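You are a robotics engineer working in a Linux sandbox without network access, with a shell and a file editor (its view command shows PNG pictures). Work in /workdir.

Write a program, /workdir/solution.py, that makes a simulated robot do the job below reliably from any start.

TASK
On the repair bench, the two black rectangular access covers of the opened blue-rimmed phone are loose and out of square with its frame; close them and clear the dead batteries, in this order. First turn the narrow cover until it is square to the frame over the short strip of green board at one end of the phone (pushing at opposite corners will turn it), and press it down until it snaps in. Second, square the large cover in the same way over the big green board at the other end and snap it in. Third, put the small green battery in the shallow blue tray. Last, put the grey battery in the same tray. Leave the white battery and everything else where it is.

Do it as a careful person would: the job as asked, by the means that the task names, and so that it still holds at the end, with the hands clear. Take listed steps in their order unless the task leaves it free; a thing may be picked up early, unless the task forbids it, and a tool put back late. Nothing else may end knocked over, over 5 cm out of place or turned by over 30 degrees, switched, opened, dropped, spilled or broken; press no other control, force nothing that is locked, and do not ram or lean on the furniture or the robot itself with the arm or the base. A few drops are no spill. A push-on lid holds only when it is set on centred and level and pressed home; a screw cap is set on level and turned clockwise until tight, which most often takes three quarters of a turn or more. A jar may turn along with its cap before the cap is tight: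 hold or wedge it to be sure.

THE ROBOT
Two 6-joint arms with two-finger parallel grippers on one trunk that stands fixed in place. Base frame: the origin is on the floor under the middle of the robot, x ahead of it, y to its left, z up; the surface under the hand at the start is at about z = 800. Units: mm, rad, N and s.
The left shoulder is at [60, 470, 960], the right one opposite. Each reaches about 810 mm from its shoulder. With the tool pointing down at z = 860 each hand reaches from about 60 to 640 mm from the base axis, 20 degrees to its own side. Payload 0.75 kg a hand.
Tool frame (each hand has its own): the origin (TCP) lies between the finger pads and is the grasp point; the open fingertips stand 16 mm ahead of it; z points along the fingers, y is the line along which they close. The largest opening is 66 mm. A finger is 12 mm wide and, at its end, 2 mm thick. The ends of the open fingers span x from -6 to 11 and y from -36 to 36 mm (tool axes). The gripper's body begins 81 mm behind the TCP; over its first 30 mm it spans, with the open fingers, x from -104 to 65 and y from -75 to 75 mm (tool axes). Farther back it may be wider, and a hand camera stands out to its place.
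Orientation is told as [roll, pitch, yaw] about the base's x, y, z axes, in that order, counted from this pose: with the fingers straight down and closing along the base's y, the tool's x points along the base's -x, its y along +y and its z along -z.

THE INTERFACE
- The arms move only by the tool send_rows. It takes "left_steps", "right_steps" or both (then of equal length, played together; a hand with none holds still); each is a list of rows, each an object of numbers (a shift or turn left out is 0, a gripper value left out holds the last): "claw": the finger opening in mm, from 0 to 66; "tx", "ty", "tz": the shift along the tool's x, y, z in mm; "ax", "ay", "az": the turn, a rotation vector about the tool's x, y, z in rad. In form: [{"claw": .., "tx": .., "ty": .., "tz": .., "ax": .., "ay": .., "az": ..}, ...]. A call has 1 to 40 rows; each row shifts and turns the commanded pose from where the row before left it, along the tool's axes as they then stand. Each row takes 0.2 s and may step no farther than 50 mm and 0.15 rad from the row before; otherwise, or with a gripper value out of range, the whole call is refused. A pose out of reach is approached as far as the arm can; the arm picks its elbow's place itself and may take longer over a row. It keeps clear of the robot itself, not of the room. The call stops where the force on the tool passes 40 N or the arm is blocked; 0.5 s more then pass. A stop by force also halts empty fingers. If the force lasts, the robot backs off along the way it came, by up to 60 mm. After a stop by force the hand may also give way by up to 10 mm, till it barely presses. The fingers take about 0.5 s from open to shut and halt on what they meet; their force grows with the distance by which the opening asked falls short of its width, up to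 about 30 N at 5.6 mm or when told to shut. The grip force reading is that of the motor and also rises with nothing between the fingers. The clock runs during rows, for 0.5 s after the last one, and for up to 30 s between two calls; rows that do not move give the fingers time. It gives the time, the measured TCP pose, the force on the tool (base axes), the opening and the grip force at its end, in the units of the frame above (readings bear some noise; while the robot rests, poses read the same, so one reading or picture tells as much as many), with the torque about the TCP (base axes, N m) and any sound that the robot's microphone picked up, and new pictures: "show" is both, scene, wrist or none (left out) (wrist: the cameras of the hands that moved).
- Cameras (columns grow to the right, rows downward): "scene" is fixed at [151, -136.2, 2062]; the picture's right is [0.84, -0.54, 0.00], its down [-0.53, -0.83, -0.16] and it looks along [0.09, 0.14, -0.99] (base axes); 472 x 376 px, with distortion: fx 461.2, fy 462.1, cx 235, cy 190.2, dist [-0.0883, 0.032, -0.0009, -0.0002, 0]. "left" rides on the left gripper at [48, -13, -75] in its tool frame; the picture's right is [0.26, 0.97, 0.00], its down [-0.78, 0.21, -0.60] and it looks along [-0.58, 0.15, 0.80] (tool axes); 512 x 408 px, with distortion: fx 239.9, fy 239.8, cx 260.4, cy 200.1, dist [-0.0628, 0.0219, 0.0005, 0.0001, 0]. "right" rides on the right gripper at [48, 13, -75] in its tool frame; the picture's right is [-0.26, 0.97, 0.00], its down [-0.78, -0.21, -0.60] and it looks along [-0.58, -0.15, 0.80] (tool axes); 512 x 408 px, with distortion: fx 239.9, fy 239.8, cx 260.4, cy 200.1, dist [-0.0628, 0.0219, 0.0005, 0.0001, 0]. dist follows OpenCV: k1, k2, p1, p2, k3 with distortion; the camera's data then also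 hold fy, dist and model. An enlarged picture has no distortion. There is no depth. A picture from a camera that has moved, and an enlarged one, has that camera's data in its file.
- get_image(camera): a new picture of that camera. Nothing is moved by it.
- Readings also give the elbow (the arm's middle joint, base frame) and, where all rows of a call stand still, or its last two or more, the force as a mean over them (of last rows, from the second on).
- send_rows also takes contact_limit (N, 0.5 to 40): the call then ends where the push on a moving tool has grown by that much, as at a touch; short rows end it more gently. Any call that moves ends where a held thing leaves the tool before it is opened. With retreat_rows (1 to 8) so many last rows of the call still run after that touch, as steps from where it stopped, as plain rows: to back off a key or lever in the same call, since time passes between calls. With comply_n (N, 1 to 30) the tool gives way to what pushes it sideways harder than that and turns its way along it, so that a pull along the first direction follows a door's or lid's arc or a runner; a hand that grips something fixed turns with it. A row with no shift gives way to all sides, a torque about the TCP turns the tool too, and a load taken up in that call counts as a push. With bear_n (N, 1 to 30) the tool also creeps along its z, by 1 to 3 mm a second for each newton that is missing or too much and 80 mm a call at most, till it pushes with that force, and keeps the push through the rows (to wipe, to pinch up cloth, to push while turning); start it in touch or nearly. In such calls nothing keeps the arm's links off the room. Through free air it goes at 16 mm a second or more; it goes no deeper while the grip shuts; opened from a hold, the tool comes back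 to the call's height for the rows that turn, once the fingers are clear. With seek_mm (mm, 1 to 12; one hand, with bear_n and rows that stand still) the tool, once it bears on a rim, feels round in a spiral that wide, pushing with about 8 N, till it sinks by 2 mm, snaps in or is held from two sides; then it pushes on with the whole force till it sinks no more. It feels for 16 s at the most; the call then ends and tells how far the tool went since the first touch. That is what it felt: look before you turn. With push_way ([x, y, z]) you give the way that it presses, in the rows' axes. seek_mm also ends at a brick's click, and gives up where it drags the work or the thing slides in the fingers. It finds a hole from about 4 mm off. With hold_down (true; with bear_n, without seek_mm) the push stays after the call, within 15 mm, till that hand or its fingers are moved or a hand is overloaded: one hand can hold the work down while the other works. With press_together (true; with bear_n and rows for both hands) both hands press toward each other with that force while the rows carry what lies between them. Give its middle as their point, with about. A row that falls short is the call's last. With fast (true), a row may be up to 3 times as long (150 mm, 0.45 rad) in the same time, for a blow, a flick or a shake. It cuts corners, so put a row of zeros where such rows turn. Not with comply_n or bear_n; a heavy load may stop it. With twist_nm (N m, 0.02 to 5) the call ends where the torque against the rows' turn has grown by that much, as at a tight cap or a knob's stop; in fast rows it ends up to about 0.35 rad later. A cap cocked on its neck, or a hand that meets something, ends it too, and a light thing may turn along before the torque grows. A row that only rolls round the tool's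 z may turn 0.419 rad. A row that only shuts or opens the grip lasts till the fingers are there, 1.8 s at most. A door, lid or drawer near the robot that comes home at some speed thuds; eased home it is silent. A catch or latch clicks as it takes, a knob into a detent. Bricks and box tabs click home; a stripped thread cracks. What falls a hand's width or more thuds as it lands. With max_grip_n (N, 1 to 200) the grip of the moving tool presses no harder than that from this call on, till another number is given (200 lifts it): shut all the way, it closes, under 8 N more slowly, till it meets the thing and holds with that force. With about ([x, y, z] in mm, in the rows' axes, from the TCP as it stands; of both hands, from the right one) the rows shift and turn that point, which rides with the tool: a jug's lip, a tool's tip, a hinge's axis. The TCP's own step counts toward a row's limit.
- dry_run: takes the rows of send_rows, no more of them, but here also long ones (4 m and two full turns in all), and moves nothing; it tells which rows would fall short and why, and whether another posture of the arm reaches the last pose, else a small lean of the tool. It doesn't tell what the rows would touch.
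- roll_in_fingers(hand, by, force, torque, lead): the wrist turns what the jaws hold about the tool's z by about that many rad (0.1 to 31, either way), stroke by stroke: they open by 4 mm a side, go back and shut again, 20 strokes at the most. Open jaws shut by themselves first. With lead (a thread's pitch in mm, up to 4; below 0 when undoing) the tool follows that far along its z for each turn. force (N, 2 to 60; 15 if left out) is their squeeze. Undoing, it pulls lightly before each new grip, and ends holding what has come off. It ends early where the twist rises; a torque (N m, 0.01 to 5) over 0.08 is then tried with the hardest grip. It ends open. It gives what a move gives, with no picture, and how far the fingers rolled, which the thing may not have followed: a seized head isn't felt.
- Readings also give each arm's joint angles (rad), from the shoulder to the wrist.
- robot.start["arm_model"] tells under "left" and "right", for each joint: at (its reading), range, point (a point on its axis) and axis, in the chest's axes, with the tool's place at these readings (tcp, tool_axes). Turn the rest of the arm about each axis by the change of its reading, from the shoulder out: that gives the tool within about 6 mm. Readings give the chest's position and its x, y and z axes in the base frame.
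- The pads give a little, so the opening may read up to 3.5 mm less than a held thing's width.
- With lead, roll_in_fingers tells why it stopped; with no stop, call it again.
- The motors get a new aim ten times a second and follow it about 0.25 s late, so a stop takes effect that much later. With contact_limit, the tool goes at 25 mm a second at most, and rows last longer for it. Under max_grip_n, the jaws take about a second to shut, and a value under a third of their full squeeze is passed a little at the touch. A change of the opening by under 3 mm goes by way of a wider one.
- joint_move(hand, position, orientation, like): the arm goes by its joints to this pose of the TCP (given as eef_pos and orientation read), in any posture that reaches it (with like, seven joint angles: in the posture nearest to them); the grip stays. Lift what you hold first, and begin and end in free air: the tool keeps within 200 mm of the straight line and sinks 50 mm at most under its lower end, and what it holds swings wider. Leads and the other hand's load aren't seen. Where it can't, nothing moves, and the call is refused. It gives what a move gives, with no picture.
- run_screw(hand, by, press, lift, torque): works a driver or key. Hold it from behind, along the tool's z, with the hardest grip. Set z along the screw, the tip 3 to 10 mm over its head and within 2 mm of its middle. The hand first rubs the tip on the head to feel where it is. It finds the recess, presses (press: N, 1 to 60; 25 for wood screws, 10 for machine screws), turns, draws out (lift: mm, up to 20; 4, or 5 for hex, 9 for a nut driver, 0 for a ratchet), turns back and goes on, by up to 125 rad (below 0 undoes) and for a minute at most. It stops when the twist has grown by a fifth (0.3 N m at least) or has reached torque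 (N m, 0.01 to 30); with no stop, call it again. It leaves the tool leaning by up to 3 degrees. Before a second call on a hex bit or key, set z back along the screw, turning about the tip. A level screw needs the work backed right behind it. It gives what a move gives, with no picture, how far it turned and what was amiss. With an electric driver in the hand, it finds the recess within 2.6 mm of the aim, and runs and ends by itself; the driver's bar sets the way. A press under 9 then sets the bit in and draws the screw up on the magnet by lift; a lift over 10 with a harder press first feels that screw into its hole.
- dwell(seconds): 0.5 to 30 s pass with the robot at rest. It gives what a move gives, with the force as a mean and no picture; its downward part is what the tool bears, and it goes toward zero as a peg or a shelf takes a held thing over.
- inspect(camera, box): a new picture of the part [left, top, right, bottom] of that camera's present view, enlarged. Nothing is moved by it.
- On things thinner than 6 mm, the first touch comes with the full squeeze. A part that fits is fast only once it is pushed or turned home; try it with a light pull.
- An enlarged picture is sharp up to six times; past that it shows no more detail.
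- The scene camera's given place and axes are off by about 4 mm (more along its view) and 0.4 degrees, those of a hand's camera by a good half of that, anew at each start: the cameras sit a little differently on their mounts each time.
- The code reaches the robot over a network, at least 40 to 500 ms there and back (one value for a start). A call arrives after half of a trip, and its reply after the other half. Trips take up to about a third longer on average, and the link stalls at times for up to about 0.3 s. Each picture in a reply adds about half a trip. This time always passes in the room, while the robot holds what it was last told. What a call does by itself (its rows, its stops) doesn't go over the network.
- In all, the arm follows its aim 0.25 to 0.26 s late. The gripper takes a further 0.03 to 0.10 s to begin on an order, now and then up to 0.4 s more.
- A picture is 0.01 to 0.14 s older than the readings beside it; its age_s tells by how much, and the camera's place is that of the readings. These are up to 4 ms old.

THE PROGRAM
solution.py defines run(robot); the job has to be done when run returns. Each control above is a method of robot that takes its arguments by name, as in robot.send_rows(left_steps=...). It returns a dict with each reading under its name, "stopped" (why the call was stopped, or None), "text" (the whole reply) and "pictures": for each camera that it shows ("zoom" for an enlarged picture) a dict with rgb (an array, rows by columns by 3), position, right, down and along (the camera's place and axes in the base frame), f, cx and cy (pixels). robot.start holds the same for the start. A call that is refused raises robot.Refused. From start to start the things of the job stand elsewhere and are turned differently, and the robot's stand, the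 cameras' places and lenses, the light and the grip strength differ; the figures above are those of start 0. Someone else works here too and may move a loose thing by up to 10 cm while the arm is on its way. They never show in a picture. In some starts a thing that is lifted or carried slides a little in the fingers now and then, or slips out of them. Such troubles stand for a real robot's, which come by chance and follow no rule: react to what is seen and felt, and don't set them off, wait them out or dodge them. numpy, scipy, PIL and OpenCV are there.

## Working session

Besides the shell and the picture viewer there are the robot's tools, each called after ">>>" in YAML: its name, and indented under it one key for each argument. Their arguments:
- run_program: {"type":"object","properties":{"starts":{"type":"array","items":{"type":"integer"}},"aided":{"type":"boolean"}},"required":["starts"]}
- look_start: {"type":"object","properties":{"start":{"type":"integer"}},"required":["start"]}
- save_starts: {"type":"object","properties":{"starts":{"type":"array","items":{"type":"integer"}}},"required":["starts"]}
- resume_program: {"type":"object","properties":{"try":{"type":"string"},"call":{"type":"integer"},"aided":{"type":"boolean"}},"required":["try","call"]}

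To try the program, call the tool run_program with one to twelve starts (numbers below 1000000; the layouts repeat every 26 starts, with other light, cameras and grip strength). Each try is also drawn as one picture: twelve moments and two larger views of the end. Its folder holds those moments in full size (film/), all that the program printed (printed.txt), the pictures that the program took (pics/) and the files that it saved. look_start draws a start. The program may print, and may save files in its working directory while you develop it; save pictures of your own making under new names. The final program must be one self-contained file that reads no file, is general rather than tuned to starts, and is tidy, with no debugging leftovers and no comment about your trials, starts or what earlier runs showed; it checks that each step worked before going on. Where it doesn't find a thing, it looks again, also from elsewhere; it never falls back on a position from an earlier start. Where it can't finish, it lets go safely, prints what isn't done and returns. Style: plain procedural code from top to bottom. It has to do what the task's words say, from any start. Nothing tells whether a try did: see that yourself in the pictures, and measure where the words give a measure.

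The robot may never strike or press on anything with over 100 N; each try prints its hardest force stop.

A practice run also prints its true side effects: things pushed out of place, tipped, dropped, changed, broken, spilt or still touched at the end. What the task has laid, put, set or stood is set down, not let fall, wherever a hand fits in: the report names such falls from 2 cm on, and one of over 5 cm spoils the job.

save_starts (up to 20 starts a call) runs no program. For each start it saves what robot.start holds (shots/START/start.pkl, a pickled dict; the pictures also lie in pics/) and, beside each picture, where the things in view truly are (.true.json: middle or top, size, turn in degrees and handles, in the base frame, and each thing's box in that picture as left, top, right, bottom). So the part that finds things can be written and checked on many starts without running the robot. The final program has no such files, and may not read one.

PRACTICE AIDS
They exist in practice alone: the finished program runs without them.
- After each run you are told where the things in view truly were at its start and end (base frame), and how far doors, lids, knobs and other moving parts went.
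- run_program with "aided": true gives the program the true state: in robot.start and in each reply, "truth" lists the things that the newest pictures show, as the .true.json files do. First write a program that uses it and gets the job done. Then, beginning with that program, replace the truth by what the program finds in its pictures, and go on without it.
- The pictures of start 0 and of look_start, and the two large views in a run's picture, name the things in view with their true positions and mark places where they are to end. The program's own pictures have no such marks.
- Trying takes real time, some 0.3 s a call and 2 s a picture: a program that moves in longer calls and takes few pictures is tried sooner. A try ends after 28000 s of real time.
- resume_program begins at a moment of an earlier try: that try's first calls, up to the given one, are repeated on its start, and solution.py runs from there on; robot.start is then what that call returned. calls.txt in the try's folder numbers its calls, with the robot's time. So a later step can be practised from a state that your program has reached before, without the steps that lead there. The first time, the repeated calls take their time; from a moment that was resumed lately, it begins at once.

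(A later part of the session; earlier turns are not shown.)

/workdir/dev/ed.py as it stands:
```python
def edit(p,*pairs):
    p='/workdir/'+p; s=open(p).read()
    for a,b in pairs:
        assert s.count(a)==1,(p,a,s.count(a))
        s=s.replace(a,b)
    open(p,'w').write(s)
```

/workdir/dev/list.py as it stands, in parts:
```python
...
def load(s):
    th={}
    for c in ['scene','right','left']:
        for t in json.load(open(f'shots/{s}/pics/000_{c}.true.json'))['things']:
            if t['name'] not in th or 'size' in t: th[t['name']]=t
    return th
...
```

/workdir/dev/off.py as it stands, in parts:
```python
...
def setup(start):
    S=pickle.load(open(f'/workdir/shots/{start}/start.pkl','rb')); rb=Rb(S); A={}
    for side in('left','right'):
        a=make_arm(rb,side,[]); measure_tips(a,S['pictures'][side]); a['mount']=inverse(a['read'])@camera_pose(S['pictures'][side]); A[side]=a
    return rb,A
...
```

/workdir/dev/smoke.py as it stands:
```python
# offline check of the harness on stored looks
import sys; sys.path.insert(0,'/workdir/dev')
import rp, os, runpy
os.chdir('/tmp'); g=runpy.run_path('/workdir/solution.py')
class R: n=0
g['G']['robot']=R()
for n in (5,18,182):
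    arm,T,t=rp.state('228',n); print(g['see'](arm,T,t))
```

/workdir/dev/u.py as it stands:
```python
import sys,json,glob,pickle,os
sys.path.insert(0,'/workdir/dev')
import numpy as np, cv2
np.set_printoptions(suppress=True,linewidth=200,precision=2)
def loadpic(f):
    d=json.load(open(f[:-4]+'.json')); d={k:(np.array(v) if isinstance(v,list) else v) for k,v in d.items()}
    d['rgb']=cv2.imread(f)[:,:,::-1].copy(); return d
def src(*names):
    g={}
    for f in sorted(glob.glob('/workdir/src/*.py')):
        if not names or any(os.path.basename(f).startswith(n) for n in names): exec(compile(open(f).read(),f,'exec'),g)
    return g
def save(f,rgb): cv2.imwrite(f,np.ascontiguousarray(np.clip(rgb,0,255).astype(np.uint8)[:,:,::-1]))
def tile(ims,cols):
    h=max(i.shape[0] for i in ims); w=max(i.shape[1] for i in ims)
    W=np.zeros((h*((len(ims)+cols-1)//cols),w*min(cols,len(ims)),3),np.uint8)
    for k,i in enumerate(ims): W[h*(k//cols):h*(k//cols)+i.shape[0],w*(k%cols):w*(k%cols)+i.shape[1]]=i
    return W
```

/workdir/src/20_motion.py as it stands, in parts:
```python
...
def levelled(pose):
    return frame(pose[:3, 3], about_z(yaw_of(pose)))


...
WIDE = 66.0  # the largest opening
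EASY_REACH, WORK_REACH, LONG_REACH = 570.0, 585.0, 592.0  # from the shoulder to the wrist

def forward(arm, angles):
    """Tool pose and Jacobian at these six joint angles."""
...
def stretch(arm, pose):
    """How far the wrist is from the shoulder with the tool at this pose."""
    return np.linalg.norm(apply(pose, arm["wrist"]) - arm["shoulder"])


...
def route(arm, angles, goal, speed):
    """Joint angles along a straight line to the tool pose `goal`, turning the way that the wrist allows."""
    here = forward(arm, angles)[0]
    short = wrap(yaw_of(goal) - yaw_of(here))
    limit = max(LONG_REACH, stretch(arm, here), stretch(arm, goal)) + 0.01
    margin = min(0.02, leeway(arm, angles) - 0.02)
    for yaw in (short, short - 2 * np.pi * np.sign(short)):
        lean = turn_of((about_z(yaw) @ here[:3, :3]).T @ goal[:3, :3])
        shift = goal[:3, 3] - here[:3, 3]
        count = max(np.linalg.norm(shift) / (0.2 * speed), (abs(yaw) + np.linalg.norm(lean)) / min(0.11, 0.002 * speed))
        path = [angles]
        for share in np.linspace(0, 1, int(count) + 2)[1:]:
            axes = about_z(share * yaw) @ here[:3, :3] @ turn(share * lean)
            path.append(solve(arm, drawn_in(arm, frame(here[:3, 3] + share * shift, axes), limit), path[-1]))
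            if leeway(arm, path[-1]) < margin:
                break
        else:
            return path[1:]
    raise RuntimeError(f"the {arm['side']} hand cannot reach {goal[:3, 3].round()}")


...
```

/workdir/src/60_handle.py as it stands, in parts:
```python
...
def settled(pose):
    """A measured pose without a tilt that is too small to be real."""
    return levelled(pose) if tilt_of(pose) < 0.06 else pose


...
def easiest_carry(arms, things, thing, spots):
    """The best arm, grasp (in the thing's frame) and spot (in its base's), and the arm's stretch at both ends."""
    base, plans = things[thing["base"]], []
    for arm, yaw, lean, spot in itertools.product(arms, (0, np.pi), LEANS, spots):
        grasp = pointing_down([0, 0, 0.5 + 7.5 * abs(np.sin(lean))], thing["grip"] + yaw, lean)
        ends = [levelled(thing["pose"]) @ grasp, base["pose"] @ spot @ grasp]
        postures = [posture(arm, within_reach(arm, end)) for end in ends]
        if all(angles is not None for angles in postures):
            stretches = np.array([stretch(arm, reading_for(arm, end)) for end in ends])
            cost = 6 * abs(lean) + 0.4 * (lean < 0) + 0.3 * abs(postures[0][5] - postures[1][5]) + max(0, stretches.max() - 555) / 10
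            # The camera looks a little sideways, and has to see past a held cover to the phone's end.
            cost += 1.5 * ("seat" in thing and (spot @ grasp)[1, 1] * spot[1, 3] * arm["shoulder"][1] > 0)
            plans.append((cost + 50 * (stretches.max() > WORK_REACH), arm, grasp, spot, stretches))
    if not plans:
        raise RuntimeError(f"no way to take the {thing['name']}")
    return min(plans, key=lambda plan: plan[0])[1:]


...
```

```bash
cd /workdir && W=200 dev/lg 70015 | awk '/== grey/ {p=1} p' | head -60; python3 - <<'EOF'
import pickle,numpy as np
np.set_printoptions(suppress=True,linewidth=200,precision=2)
rec=pickle.load(open('/workdir/runs/055_start70015/rec.pkl','rb'))
for i,(n,k,r) in enumerate(rec):
    if r.get('stopped'):
        for j in range(i-3,i+2):
            n,k,r=rec[j]
            if n=='send_rows': print(j+1,len(k['left_steps']),np.array(r['left_eef_pos']),np.array(r['left_orientation']),'F',np.array(r['left_contact_force']),'q',np.array(r['left_joint angles']),(r['stopped'] or '')[:30])
        print()
EOF
```

```text
== grey battery 104 t 209.4
 106 l z858.7 grey 1.00/1/0.07 [493.4 199 800 0 0 94.5]
plan left [0 34.4 90 ] [-23.5 0 ] [413 554]
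 108 l z858.3 tray 1.00/0.74/0.03 [525.7 39.8 800 0 0 7.7]
 110 l z853.0 grey 0.94/1/0.11 [487.8 194.9 800 0 0 92.9]
 112 l z818.7 grey 0.88/1/0.09 [486.6 195.4 800 0 0 93 ]
 arrive x4 b [0.2 0.1 0.3] [1 -0.5 1.6] z803.2 [-0.3 -0.3 0 ]
!! SETBACK 122 the left hand row 4 (left hand): the force on the tool passed its limit at 40 N (the readings are from after the stop)
 move off 125 [-1.3 0.1 6.5] z826
 move off 126 [-1.8 0.4 7.2] z860
 recover 126
 arrive x1 b [0.2 0.1 0.3] [-1.7 2 2.7] z867.2 [-0.5 -0.4 0.1]
 arrive x1 b [0.3 -0.7 0.2] [-0.3 1.9 0.2] z869.9 [0.1 0.2 0 ]
== grey battery 128 t 271.4
 130 l z862.4 tray 0.96/0.72/0.02 grey 0.96/0.61/0.25 rel [-8.4 6.5 8.8 4.2 2 -29.7] base [526.4 39.1 7.3]
plan left [0 -20.6 -90 ] [-23.5 0 ] [597 590]
slide tray [-20.79 19.21 0 ]
 132 l z862.2 tray 1.00/0.76/0.03 [526.2 40.5 800 0 0 7.5]
 move off 134 [6.1 -5.7 20.3] z798
 move off 135 [8 -6.7 21.7] z798
 move off 137 [2.5 0 7.3] z860
 138 l z865.1 tray 1.00/0.63/0.04 [514.6 39.7 800 0 0 6.9]
 140 l z864.7 tray 1.00/0.83/0.04 grey 1.00/0.66/0.25 rel [-12.5 11.9 11.1 5.5 3.1 -27 ] base [517.6 45.6 7.2]
plan left [0 -27.5 -90 ] [-23.5 0 ] [573 565]
 142 l z862.8 tray 0.98/0.77/0.01 [517.7 47.2 800 0 0 7.3]
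 144 l z862.6 tray 0.98/0.68/0.06 grey 0.92/0.77/0.25 rel [-10.9 11.1 9.9 4.6 3.8 -27.2] base [511.8 38.6 7.3]
 146 l z830.5 tray 0.98/0.59/0.05 grey 0.93/0.78/0.25 rel [-10.7 11.5 9.4 3.8 4.2 -27.6] base [511.4 37.9 7.5]
 arrive x1 b [0.3 0.2 0.7] [-0.5 -0.4 -1.4] z811.9 [0.3 -0.2 -0.1]
 move off 150 [2.8 -1.6 5.2] z823
!! SETBACK 151 the left hand row 1 (left hand): the force on the tool passed its limit at 40 N (the readings are from after the stop)
 move off 154 [2.7 -1.5 11.5] z829
 move off 155 [2 -2.3 10.6] z860
 recover 155
 arrive x1 b [0.3 0.2 0.7] [-1.5 1.5 5.3] z870.6 [-0.5 -0.3 -0.2]
 arrive x1 b [0.3 0.2 0.7] [3.8 -2 2.9] z875.9 [-0.1 -0.7 0.4]
== grey battery 157 t 326.7
 159 l z862.3 tray 0.99/0.70/0.03 grey 0.97/0.57/0.25 rel [-7.2 7.9 8.5 4.7 1.3 -26.8] base [518.3 45.4 7.3]
plan left [0 -27.5 -90 ] [-23.5 0 ] [580 566]
 161 l z862.0 tray 0.97/0.77/0.01 [517.8 46.3 800 0 0 7.4]
 163 l z859.1 tray 1.00/0.68/0.05 grey 0.95/0.78/0.25 rel [-6.7 7.8 9.3 4 2.8 -26.7] base [511.8 37.5 7.3]
 165 l z829.5 tray 1.00/0.59/0.04 grey 0.89/0.78/0.25 rel [-6.8 7.1 8.6 4.5 2.5 -26.8] base [511.2 37.9 7.5]
 arrive x1 b [0.6 0.1 1.1] [-1 0.4 -1.5] z811.0 [0 0.4 -0.4]
 171 l H z822.6 tray 1.00/0.27/0.06 grey 0.91/0.86/0.06 rel [1.5 -25.5 22.5 0.8 -0.6 0.4] base [508.3 38.6 7.4]
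 arrive x4 b [2.2 0.1 2.3] [-0.6 0.3 0.7] z812.2 [0 0.5 -0.4]
 176 l H z813.5 tray 1.00/0.26/0.08 grey 0.82/0.86/0.05 rel [-0.4 -23.3 13.4 0.2 0.3 -0.3] base [508.4 39.7 7.3]
 181 l z863.3 tray 1.00/0.58/0.07 grey 0.88/0.94/0.05 rel [-4.9 -25.2 3.7 0 0 -0.6] base [512.1 37.6 7.7]
moves [0.4 -0.3 2.4] [1.6 1.5 3.9]
END calls 182 t 375.5 cpu 43
119 5 [476.2 197.2 832.2] [ 0.04  0.6  -3.07] F [ -1.3   2.1 -10.8] q [ 0.73  0.47  0.    1.85 -0.87  0.51 -1.64] 
120 2 [476.2 198.  837.9] [ 0.04  0.59 -3.07] F [ -1.8   2.7 -10.4] q [ 0.73  0.46  0.    1.84 -0.84  0.53 -1.68] 
121 40 [506.9  61.1 832.5] [0.02 0.63 1.07] F [ 7.9 -4.   0.1] q [0.55 1.13 0.   0.58 0.63 1.46 1.53] 
122 7 [517.5  51.1 837.2] [0.02 0.62 1.2 ] F [-7.8  3.5  2.6] q [0.55 1.11 0.   0.6  0.63 1.37 1.64] stopped in row 4 (left hand): 
123 4 [515.6  51.8 824.1] [0.02 0.64 1.2 ] F [ 22.9 -12.3   5.5] q [0.55 1.11 0.   0.65 0.66 1.33 1.59] 

148 9 [500.2  53.5 826. ] [-0.08 -0.4  -1.89] F [-30.6  21.5   0.4] q [ 0.63  1.1   0.    0.58  0.41  1.43 -1.34] 
149 4 [500.5  53.1 825.9] [-0.08 -0.4  -1.89] F [-27.7  20.8   0.7] q [ 0.63  1.1   0.    0.58  0.41  1.43 -1.33] 
150 4 [503.1  51.6 844. ] [-0.07 -0.41 -1.89] F [ 17.1 -12.7  -4.7] q [ 0.63  1.1   0.    0.52  0.41  1.47 -1.31] 
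151 7 [503.1  51.9 847.3] [-0.07 -0.4  -1.89] F [-25.1  18.9  -1.8] q [ 0.63  1.09  0.    0.53  0.41  1.47 -1.31] stopped in row 1 (left hand): 
152 5 [504.4  50.5 826.9] [-0.05 -0.41 -1.89] F [ 6.5 -5.2  3.8] q [ 0.63  1.1   0.    0.58  0.41  1.4  -1.33] 
```

```bash
cd /workdir && cat > dev/c3.py <<'EOF'
from off import *
rb,A=setup(70015); a=A['left']
for e in(0.4,0.45,0.5,0.55,0.6,0.65,0.7,0.8,0.9):
    print(e,round(stretch(a,forward(a,np.array([0.6,1.1,e,0,1.4,0]))[0]),1),end=' | ')
print()
R=[];S={}
for d in sorted(glob.glob('runs/*')):
    if int(os.path.basename(d)[:3])<32 or not os.path.exists(d+'/rec.pkl'): continue
    for n,k,r in pickle.load(open(d+'/rec.pkl','rb')):
        for s in('left','right'):
            if s+'_steps' in k:
                e=r[s+'_joint angles'][3]; F=np.linalg.norm(r[s+'_contact_force']); R.append((e,F))
                S.setdefault(d,[]).append((e,F))
                if r['stopped'] and 'force' in r['stopped']: print(d[5:],'stop e',round(e,2),end='; ')
print()
R=np.array(R)
for lo,hi in((0,.4),(.4,.45),(.45,.5),(.5,.55),(.55,.6),(.6,.65),(.65,.7),(.7,.8),(.8,1.),(1.,3)):
    m=(R[:,0]>=lo)&(R[:,0]<hi)
    if m.any(): print(lo,hi,m.sum(),np.percentile(R[m,1],[50,90,99,100]).round(0))
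k=[np.percentile([F*np.sin(e) for e,F in v if e<0.9],90) for v in S.values() if sum(e<0.9 for e,F in v)>10]
print('per start F*sin(e)',len(k),np.percentile(k,[0,25,50,75,90,100]).round(1))
print('min elbow per start',np.percentile([min(e for e,F in v) for v in S.values()],[0,10,25,50,75]).round(2))
EOF
python3 dev/c3.py; grep -h "^plan" runs/04[4-9]*/log.txt runs/05*/log.txt | sed 's/.*\[\(.*\)\]$/\1/; s/\.//g' | awk '{m=$1>$2?$1:$2; h[int(m/5)*5]++} END {for(k in h) print k,h[k]}' | sort -n | tail -14 | tr '\n' ';'
```

```text
0.4 602.7 | 0.45 601.0 | 0.5 598.9 | 0.55 596.4 | 0.6 593.6 | 0.65 590.3 | 0.7 586.7 | 0.8 578.5 | 0.9 568.7 | 
032_start386 stop e 0.93; 048_start429 stop e 2.12; 048_start429 stop e 2.13; 048_start429 stop e 2.14; 048_start435 stop e 2.16; 048_start435 stop e 2.16; 048_start435 stop e 2.16; 048_start435 stop e 2.17; 048_start435 stop e 2.17; 048_start435 stop e 2.17; 048_start435 stop e 2.18; 048_start435 stop e 2.18; 055_start70015 stop e 0.6; 055_start70015 stop e 0.53; 
0 0.4 20 [11. 19. 21. 21.]
0.4 0.45 7 [14. 26. 28. 28.]
0.45 0.5 7 [10. 24. 24. 24.]
0.5 0.55 3 [22. 30. 31. 31.]
0.55 0.6 12 [18. 35. 37. 37.]
0.6 0.65 6 [20. 36. 36. 36.]
0.65 0.7 40 [11. 33. 35. 35.]
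0.7 0.8 141 [11. 30. 34. 36.]
0.8 1.0 1076 [10. 29. 33. 35.]
1.0 3 6177 [ 9. 19. 28. 40.]
per start F*sin(e) 18 [18.6 21.5 22.1 22.9 23.3 23.5]
min elbow per start [0.24 0.71 0.83 0.88 0.9 ]
535 4;540 11;545 21;550 28;555 28;560 15;565 3;570 4;575 2;580 8;585 1;590 1;595 1;600 2;
```

```bash
cd /workdir && grep -n "LONG_REACH" src/*.py; python3 - <<'EOF'
import sys
sys.path.insert(0,'dev')
from ed import edit
edit('src/20_motion.py',
("EASY_REACH, WORK_REACH, LONG_REACH = 570.0, 585.0, 592.0  # from the shoulder to the wrist","EASY_REACH, WORK_REACH = 570.0, 585.0  # from shoulder to wrist: in a straighter arm, friction reads as a collision"),
("max(LONG_REACH, stretch(arm, here)","max(EASY_REACH, stretch(arm, here)"),
)
edit('src/60_handle.py',
("""ends = [levelled(thing["pose"]) @ grasp,""","""ends = [settled(thing["pose"]) @ grasp,"""),
)
EOF
cat > dev/dropb.py <<'EOF'
DROPS={'green battery':2,'grey battery':2}
def close_cover(arms,things,cover): pass
EOF
cat dev/drop.py >> dev/dropb.py; dev/mk dev/none.py && python3 dev/smoke.py && dev/mk dev/dropb.py
```

```text
src/20_motion.py:67:EASY_REACH, WORK_REACH, LONG_REACH = 570.0, 585.0, 592.0  # from the shoulder to the wrist
src/20_motion.py:251:    limit = max(LONG_REACH, stretch(arm, here), stretch(arm, goal)) + 0.01
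True
True
True
```

>>> run_program:
  starts: [80001,80002,80003,80004,80005,80006,80007,80008]
  aided: true

```text
start 80001: the program ran to its end; ended at 296 s after 121 calls; force stops 0; side effects: none; picture: runs/056_start80001/film.png
truly, at the start (base frame, mm): blue opened phone middle [436.0, -137.0, 804.0], turned -117.0 degrees; old green battery middle [330.0, 38.0, 802.0], turned -165.0 degrees; shallow blue tray middle [547.0, 195.0, 806.0], turned -3.0 degrees; worn grey battery middle [386.0, 223.0, 802.0], turned 47.0 degrees; speaker cover middle [392.0, -116.0, 806.0], turned -151.0 degrees; board cover middle [477.0, -176.0, 809.0], turned -51.0 degrees
truly, at the end (base frame, mm): blue opened phone middle [436.0, -137.0, 804.0], turned -117.0 degrees; old green battery middle [549.0, 232.0, 806.0], turned -93.0 degrees; shallow blue tray middle [548.0, 195.0, 806.0], turned -3.0 degrees; worn grey battery middle [547.0, 172.0, 806.0], turned 87.0 degrees; red probe lead middle [548.0, 559.0, 802.0]; black probe lead middle [576.0, 560.0, 802.0]; board cover middle [477.0, -176.0, 809.0], turned -51.0 degrees; speaker cover middle [392.0, -116.0, 806.0], turned -151.0 degrees; new white battery middle [650.0, -270.0, 806.0], turned -90.0 degrees; silver phone middle [690.0, -455.0, 804.0], turned -87.0 degrees; board brush middle [670.0, 305.0, 807.0], turned -90.0 degrees; replacement display middle [690.0, -365.0, 801.0], turned -90.0 degrees
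truly, parts that move: tool drawer slides from 0 (shut) to 340 (open) mm: 0 at the start, 0 to 0 on the way, 0 at the end; soldering station key slides from 0 (shut) to 2 (open) mm: -0 at the start, -0 to -0 on the way, -0 at the end; display drawer slides from 0 (shut) to 340 (open) mm: 0 at the start, 0 to 0 on the way, 0 at the end
Setback: test drop.
Setback: test drop.
Setback: test drop.
Setback: test drop.
All done.

start 80002: the program ran to its end; ended at 257 s after 144 calls; force stops 0; side effects: none; picture: runs/056_start80002/film.png
truly, at the start (base frame, mm): blue opened phone middle [371.0, -143.0, 804.0], turned -90.0 degrees; old green battery middle [284.0, -15.0, 802.0], turned -110.0 degrees; shallow blue tray middle [463.0, 74.0, 806.0], turned -174.0 degrees; worn grey battery middle [320.0, 174.0, 802.0], turned -10.0 degrees; speaker cover middle [322.0, -144.0, 806.0], turned -124.0 degrees; board cover middle [425.0, -159.0, 809.0], turned -24.0 degrees; long tweezers middle [639.0, -203.0, 807.0], turned -88.0 degrees; blue back cover middle [645.0, 0.0, 805.0], turned -93.0 degrees; brass precision screwdriver middle [635.0, -179.0, 809.0], turned -94.0 degrees; work board middle [665.0, -150.0, 802.0], turned -90.0 degrees; new white battery middle [600.0, -320.0, 806.0], turned -90.0 degrees; full glue tube middle [648.0, -255.0, 812.0], turned -90.0 degrees; board brush middle [620.0, 255.0, 807.0], turned -90.0 degrees
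truly, at the end (base frame, mm): blue opened phone middle [371.0, -143.0, 804.0], turned -90.0 degrees; old green battery middle [457.0, 111.0, 806.0], turned -84.0 degrees; shallow blue tray middle [462.0, 73.0, 806.0], turned -174.0 degrees; worn grey battery middle [463.0, 50.0, 806.0], turned 5.0 degrees; red probe lead middle [498.0, 509.0, 802.0]; black probe lead middle [526.0, 510.0, 802.0]; board cover middle [425.0, -159.0, 809.0], turned -24.0 degrees; speaker cover middle [322.0, -144.0, 806.0], turned -124.0 degrees; new white battery middle [600.0, -320.0, 806.0], turned -90.0 degrees; tool drawer middle [437.0, 411.0, 669.0], slid to 0.0 (shut 0.0, open 340.0); replacement display middle [640.0, -415.0, 801.0], turned -90.0 degrees; silver phone middle [640.0, -505.0, 804.0], turned -87.0 degrees; board brush middle [620.0, 255.0, 807.0], turned -90.0 degrees; full glue tube middle [648.0, -255.0, 812.0], turned -90.0 degrees; long tweezers middle [639.0, -203.0, 807.0], turned -88.0 degrees; multimeter dial middle [702.0, 550.0, 835.0], turned to 0.0 degrees (shut 0.0, open 60.0)
truly, parts that move: tool drawer slides from 0 (shut) to 340 (open) mm: 0 at the start, 0 to 0 on the way, 0 at the end; multimeter dial turns from 0 (shut) to 60 (open) degrees: 0 at the start, 0 to 0 on the way, 0 at the end; display drawer slides from 0 (shut) to 340 (open) mm: 0 at the start, 0 to 0 on the way, 0 at the end
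Setback: test drop.
Setback: test drop.
Setback: test drop.
Setback: test drop.
All done.

start 80003: the program ran to its end; ended at 250 s after 128 calls; force stops 0; side effects: none; picture: runs/056_start80003/film.png
truly, at the start (base frame, mm): blue opened phone middle [460.0, -101.0, 804.0], turned 18.0 degrees; old green battery middle [345.0, 51.0, 802.0], turned -1.0 degrees; shallow blue tray middle [513.0, 109.0, 806.0], turned -94.0 degrees; worn grey battery middle [356.0, 205.0, 802.0], turned -135.0 degrees; board cover middle [458.0, -44.0, 809.0], turned 84.0 degrees; speaker cover middle [476.0, -147.0, 806.0], turned -16.0 degrees; long tweezers middle [689.0, -153.0, 807.0], turned -88.0 degrees; new white battery middle [650.0, -270.0, 806.0], turned -90.0 degrees; brass precision screwdriver middle [685.0, -129.0, 809.0], turned -94.0 degrees; full glue tube middle [698.0, -205.0, 812.0], turned -90.0 degrees; work board middle [715.0, -100.0, 802.0], turned -90.0 degrees; board brush middle [670.0, 305.0, 807.0], turned -90.0 degrees; blue back cover middle [695.0, 50.0, 805.0], turned -93.0 degrees
truly, at the end (base frame, mm): blue opened phone middle [460.0, -101.0, 804.0], turned 18.0 degrees; old green battery middle [478.0, 176.0, 806.0], turned -4.0 degrees; shallow blue tray middle [517.0, 176.0, 806.0], turned -94.0 degrees; worn grey battery middle [539.0, 173.0, 806.0], turned 86.0 degrees; red probe lead middle [548.0, 559.0, 802.0]; black probe lead middle [576.0, 560.0, 802.0]; speaker cover middle [476.0, -147.0, 806.0], turned -16.0 degrees; new white battery middle [650.0, -270.0, 806.0], turned -90.0 degrees; silver phone middle [690.0, -455.0, 804.0], turned -87.0 degrees; board brush middle [670.0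, 305.0, 807.0], turned -90.0 degrees; replacement display middle [690.0, -365.0, 801.0], turned -90.0 degrees
truly, parts that move: tool drawer slides from 0 (shut) to 340 (open) mm: 0 at the start, 0 to 0 on the way, 0 at the end
Setback: the tray has moved.
Setback: test drop.
Setback: test drop.
Setback: the green battery does not lie in the tray.
Setback: the left hand stopped in row 13 (left hand): the held thing left the tool.
Setback: test drop.
All done.

start 80004: the program ran to its end; ended at 260 s after 134 calls; force stops 0; side effects: none; picture: runs/056_start80004/film.png
truly, at the start (base frame, mm): blue opened phone middle [435.0, -120.0, 804.0], turned -133.0 degrees; old green battery middle [326.0, 135.0, 802.0], turned -164.0 degrees; shallow blue tray middle [463.0, 123.0, 806.0], turned -82.0 degrees; worn grey battery middle [368.0, 240.0, 802.0], turned -92.0 degrees; speaker cover middle [399.0, -87.0, 806.0], turned -168.0 degrees; board cover middle [464.0, -169.0, 809.0], turned -67.0 degrees; long tweezers middle [639.0, -153.0, 807.0], turned -88.0 degrees; blue back cover middle [645.0, 50.0, 805.0], turned -93.0 degrees; brass precision screwdriver middle [635.0, -129.0, 809.0], turned -94.0 degrees; work board middle [665.0, -100.0, 802.0], turned -90.0 degrees; full glue tube middle [648.0, -205.0, 812.0], turned -90.0 degrees; new white battery middle [600.0, -270.0, 806.0], turned -90.0 degrees
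truly, at the end (base frame, mm): blue opened phone middle [435.0, -120.0, 804.0], turned -133.0 degrees; old green battery middle [496.0, 127.0, 806.0], turned -172.0 degrees; shallow blue tray middle [462.0, 121.0, 806.0], turned -82.0 degrees; worn grey battery middle [437.0, 117.0, 806.0], turned -172.0 degrees; red probe lead middle [498.0, 559.0, 802.0]; black probe lead middle [526.0, 560.0, 802.0]; board cover middle [464.0, -169.0, 809.0], turned -67.0 degrees; new white battery middle [600.0, -270.0, 806.0], turned -90.0 degrees; silver phone middle [640.0, -455.0, 804.0], turned -87.0 degrees; board brush middle [620.0, 305.0, 807.0], turned -90.0 degrees; replacement display middle [640.0, -365.0, 801.0], turned -90.0 degrees; speaker cover middle [399.0, -87.0, 806.0], turned -168.0 degrees; blue cleaning cloth middle [644.0, -568.0, 801.0]; full glue tube middle [648.0, -205.0, 812.0], turned -90.0 degrees
truly, parts that move: tool drawer slides from 0 (shut) to 340 (open) mm: 0 at the start, 0 to 0 on the way, 0 at the end
Setback: test drop.
Setback: test drop.
Setback: test drop.
Setback: test drop.
All done.

start 80005: the program ran to its end; ended at 202 s after 106 calls; force stops 0; side effects: none; picture: runs/056_start80005/film.png
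truly, at the start (base frame, mm): blue opened phone middle [416.0, -117.0, 804.0], turned 94.0 degrees; old green battery middle [304.0, -14.0, 802.0], turned 174.0 degrees; shallow blue tray middle [460.0, 50.0, 806.0], turned -174.0 degrees; worn grey battery middle [329.0, 256.0, 802.0], turned -41.0 degrees; board cover middle [361.0, -104.0, 809.0], turned 160.0 degrees; speaker cover middle [465.0, -113.0, 806.0], turned 59.0 degrees; long tweezers middle [639.0, -153.0, 807.0], turned -88.0 degrees; new white battery middle [600.0, -270.0, 806.0], turned -90.0 degrees; brass precision screwdriver middle [635.0, -129.0, 809.0], turned -94.0 degrees; full glue tube middle [648.0, -205.0, 812.0], turned -90.0 degrees; work board middle [665.0, -100.0, 802.0], turned -90.0 degrees; board brush middle [620.0, 305.0, 807.0], turned -90.0 degrees; blue back cover middle [645.0, 50.0, 805.0], turned -93.0 degrees
truly, at the end (base frame, mm): blue opened phone middle [416.0, -117.0, 804.0], turned 94.0 degrees; old green battery middle [456.0, 87.0, 806.0], turned -83.0 degrees; shallow blue tray middle [460.0, 50.0, 806.0], turned -173.0 degrees; worn grey battery middle [463.0, 27.0, 806.0], turned 6.0 degrees; red probe lead middle [498.0, 559.0, 802.0]; black probe lead middle [526.0, 560.0, 802.0]; new white battery middle [600.0, -270.0, 806.0], turned -90.0 degrees; silver phone middle [640.0, -455.0, 804.0], turned -87.0 degrees; tool drawer middle [437.0, 461.0, 669.0], slid to 0.0 (shut 0.0, open 340.0); replacement display middle [640.0, -365.0, 801.0], turned -90.0 degrees; board brush middle [620.0, 305.0, 807.0], turned -90.0 degrees; board cover middle [361.0, -104.0, 809.0], turned 160.0 degrees; speaker cover middle [465.0, -113.0, 806.0], turned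 59.0 degrees; blue cleaning cloth middle [644.0, -568.0, 801.0]; full glue tube middle [648.0, -205.0, 812.0], turned -90.0 degrees
truly, parts that move: tool drawer slides from 0 (shut) to 340 (open) mm: 0 at the start, 0 to 0 on the way, 0 at the end
Setback: test drop.
Setback: test drop.
Setback: test drop.
Setback: test drop.
All done.

start 80006: the program ran to its end; ended at 238 s after 133 calls; force stops 0; side effects: none; picture: runs/056_start80006/film.png
truly, at the start (base frame, mm): blue opened phone middle [431.0, -85.0, 804.0], turned 26.0 degrees; old green battery middle [295.0, 14.0, 802.0], turned -110.0 degrees; shallow blue tray middle [478.0, 106.0, 806.0], turned 2.0 degrees; worn grey battery middle [284.0, 209.0, 802.0], turned 39.0 degrees; board cover middle [421.0, -29.0, 809.0], turned 92.0 degrees; speaker cover middle [453.0, -128.0, 806.0], turned -8.0 degrees; long tweezers middle [639.0, -103.0, 807.0], turned -88.0 degrees; board brush middle [620.0, 355.0, 807.0], turned -90.0 degrees; new white battery middle [600.0, -220.0, 806.0], turned -90.0 degrees; brass precision screwdriver middle [635.0, -79.0, 809.0], turned -94.0 degrees; blue back cover middle [645.0, 100.0, 805.0], turned -93.0 degrees; full glue tube middle [648.0, -155.0, 812.0], turned -90.0 degrees
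truly, at the end (base frame, mm): blue opened phone middle [431.0, -85.0, 804.0], turned 26.0 degrees; old green battery middle [478.0, 143.0, 806.0], turned -89.0 degrees; shallow blue tray middle [479.0, 107.0, 806.0], turned 2.0 degrees; worn grey battery middle [479.0, 84.0, 806.0], turned -179.0 degrees; red probe lead middle [498.0, 609.0, 802.0]; board brush middle [620.0, 355.0, 807.0], turned -90.0 degrees; silver phone middle [640.0, -405.0, 804.0], turned -87.0 degrees; speaker cover middle [453.0, -128.0, 806.0], turned -8.0 degrees; tool drawer middle [437.0, 511.0, 669.0], slid to 0.0 (shut 0.0, open 340.0); replacement display middle [640.0, -315.0, 801.0], turned -90.0 degrees; blue cleaning cloth middle [644.0, -518.0, 801.0]; new white battery middle [600.0, -220.0, 806.0], turned -90.0 degrees
truly, parts that move: tare key slides from 0 (shut) to 2 (open) mm: -0 at the start, -0 to -0 on the way, -0 at the end; tool drawer slides from 0 (shut) to 340 (open) mm: 0 at the start, 0 to 0 on the way, 0 at the end
Setback: test drop.
Setback: test drop.
Setback: test drop.
Setback: test drop.
All done.

start 80007: the program ran to its end; ended at 280 s after 134 calls; force stops 0; side effects: none; picture: runs/056_start80007/film.png
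truly, at the start (base frame, mm): blue opened phone middle [374.0, -131.0, 804.0], turned 122.0 degrees; old green battery middle [309.0, 23.0, 802.0], turned -94.0 degrees; shallow blue tray middle [452.0, 40.0, 806.0], turned 64.0 degrees; worn grey battery middle [359.0, 197.0, 802.0], turned 21.0 degrees; board cover middle [319.0, -146.0, 809.0], turned -172.0 degrees; speaker cover middle [415.0, -105.0, 806.0], turned 87.0 degrees; long tweezers middle [639.0, -153.0, 807.0], turned -88.0 degrees; new white battery middle [600.0, -270.0, 806.0], turned -90.0 degrees; board brush middle [620.0, 305.0, 807.0], turned -90.0 degrees; brass precision screwdriver middle [635.0, -129.0, 809.0], turned -94.0 degrees; full glue tube middle [648.0, -205.0, 812.0], turned -90.0 degrees; work board middle [665.0, -100.0, 802.0], turned -90.0 degrees; iron cord middle [707.0, 203.0, 807.0]; blue back cover middle [645.0, 50.0, 805.0], turned -93.0 degrees; red probe lead middle [498.0, 559.0, 802.0]; replacement display middle [640.0, -365.0, 801.0], turned -90.0 degrees
truly, at the end (base frame, mm): blue opened phone middle [374.0, -131.0, 804.0], turned 122.0 degrees; old green battery middle [417.0, 58.0, 806.0], turned 154.0 degrees; shallow blue tray middle [452.0, 38.0, 806.0], turned 64.0 degrees; worn grey battery middle [471.0, 27.0, 806.0], turned -116.0 degrees; board cover middle [319.0, -146.0, 809.0], turned -172.0 degrees; new white battery middle [600.0, -270.0, 806.0], turned -90.0 degrees; silver phone middle [640.0, -455.0, 804.0], turned -87.0 degrees; board brush middle [620.0, 305.0, 807.0], turned -90.0 degrees; replacement display middle [640.0, -365.0, 801.0], turned -90.0 degrees; speaker cover middle [415.0, -105.0, 806.0], turned 87.0 degrees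; blue cleaning cloth middle [644.0, -568.0, 801.0]; full glue tube middle [648.0, -205.0, 812.0], turned -90.0 degrees
truly, parts that move: multimeter dial turns from 0 (shut) to 60 (open) degrees: 0 at the start, 0 to 0 on the way, 0 at the end; display drawer slides from 0 (shut) to 340 (open) mm: 0 at the start, 0 to 0 on the way, 0 at the end
Setback: test drop.
Setback: test drop.
Setback: test drop.
Setback: test drop.
All done.

start 80008: the program ran to its end; ended at 322 s after 154 calls; force stops 0; side effects: none; picture: runs/056_start80008/film.png
truly, at the start (base frame, mm): blue opened phone middle [362.0, -139.0, 804.0], turned 54.0 degrees; old green battery middle [308.0, 51.0, 802.0], turned -87.0 degrees; shallow blue tray middle [464.0, 28.0, 806.0], turned 8.0 degrees; worn grey battery middle [294.0, 185.0, 802.0], turned 50.0 degrees; board cover middle [328.0, -94.0, 809.0], turned 120.0 degrees; speaker cover middle [402.0, -168.0, 806.0], turned 19.0 degrees; board brush middle [620.0, 305.0, 807.0], turned -90.0 degrees; blue back cover middle [645.0, 50.0, 805.0], turned -93.0 degrees; long tweezers middle [639.0, -153.0, 807.0], turned -88.0 degrees; brass precision screwdriver middle [635.0, -129.0, 809.0], turned -94.0 degrees
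truly, at the end (base frame, mm): blue opened phone middle [362.0, -139.0, 804.0], turned 54.0 degrees; old green battery middle [461.0, 65.0, 806.0], turned -82.0 degrees; shallow blue tray middle [469.0, 27.0, 806.0], turned 8.0 degrees; worn grey battery middle [465.0, -1.0, 806.0], turned -172.0 degrees; red probe lead middle [498.0, 559.0, 802.0]; black probe lead middle [526.0, 560.0, 802.0]; speaker cover middle [402.0, -168.0, 806.0], turned 19.0 degrees; silver phone middle [640.0, -455.0, 804.0], turned -87.0 degrees; new white battery middle [600.0, -270.0, 806.0], turned -90.0 degrees; board brush middle [620.0, 305.0, 807.0], turned -90.0 degrees; replacement display middle [640.0, -365.0, 801.0], turned -90.0 degrees; board cover middle [328.0, -94.0, 809.0], turned 120.0 degrees; blue cleaning cloth middle [644.0, -568.0, 801.0]; full glue tube middle [648.0, -205.0, 812.0], turned -90.0 degrees
truly, parts that move: tool drawer slides from 0 (shut) to 340 (open) mm: 0 at the start, 0 to 0 on the way, 0 at the end
Setback: test drop.
Setback: test drop.
Setback: test drop.
Setback: test drop.
Setback: the left hand stopped in row 4 (left hand): the held thing left the tool.
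All done.
```

```bash
cd /workdir; ls; wc -l src/*.py; cat dev/mk; cat dev/sum; ls dev
```

```text
__pycache__
dev
pics
runs
shots
solution.py
src
src_old2
src_old3
src_old4
src_old5
src_old6
src_old7
src_old8
start0
   17 src/10_head.py
  343 src/20_motion.py
   49 src/30_camera.py
   77 src/35_edges.py
   79 src/40_things.py
   98 src/45_fit.py
  248 src/50_look.py
  177 src/60_handle.py
  157 src/70_job.py
 1245 total
#!/bin/bash
cd /workdir; cat src/*.py dev/h.py $1 > solution.py; python3 -m py_compile solution.py
#!/bin/bash
# summary of the newest runs of these starts
for s in "$@"; do echo "--- $s"; W=170 E='s/x/x/' dev/lg $s | grep -E "^moves|^END|SETBACK|move off|NOT SEEN|push home|slide|FOOL|survey|width|press (12|20)|pop" ; W=170 dev/lg $s | grep arrive | awk '{printf "%s ",substr($2,2)} END {print ""}'; done
AE.pkl
BA.pkl
COV.pkl
D.pkl
DR.pkl
FL.pkl
LAG.pkl
PV.pkl
REG_a.pkl
REG_b.pkl
REG_base8.pkl
S0.pkl
V.pkl
_rs.py
a1.py
a2.py
b1.py
ba.py
ba2.py
c1.py
c2.py
c3.py
d1.py
drop.py
dropb.py
e1.py
e2.py
e3.py
e4.py
e5.py
e6.py
e7.py
ed.py
ends_a.png
f1.py
f2.py
f3.py
f4.py
f5.py
final_v1.py
fl.py
g.pkl
h.py
k1.py
k2.py
k3.py
lag.py
lag2.py
lag3.py
lag4.py
lag5.py
last
left0.png
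lg
lib0.py
list.py
m.png
m2.png
mk
mont.py
mos2.7.pkl
mos5.65.pkl
mv.py
mvt.py
none.py
o1.py
o2.py
o3.py
off.py
p1.py
p2.py
p3.py
p4.py
p5.py
p6.py
p7.py
p8.py
pr.py
r1.py
reg.py
reg2.py
right0.png
rp.py
rs.py
scene0.png
seq.py
smoke.py
sum
sv.py
t1.py
t2.py
t3.py
t4.py
t5.py
t6.py
t7.py
t70026.py
t8.py
tl.py
tr.py
u.py
v1.py
v2.py
v3.py
v4.py
w1.py
w10.py
w11.py
w12.py
w2.py
w3.py
w4.py
w5.py
w6.py
w7.py
w8.py
w9.py
x.py
x1.py
x2.py
x3.py
x4.py
x5.py
x6.py
x7.py
z1.py
```

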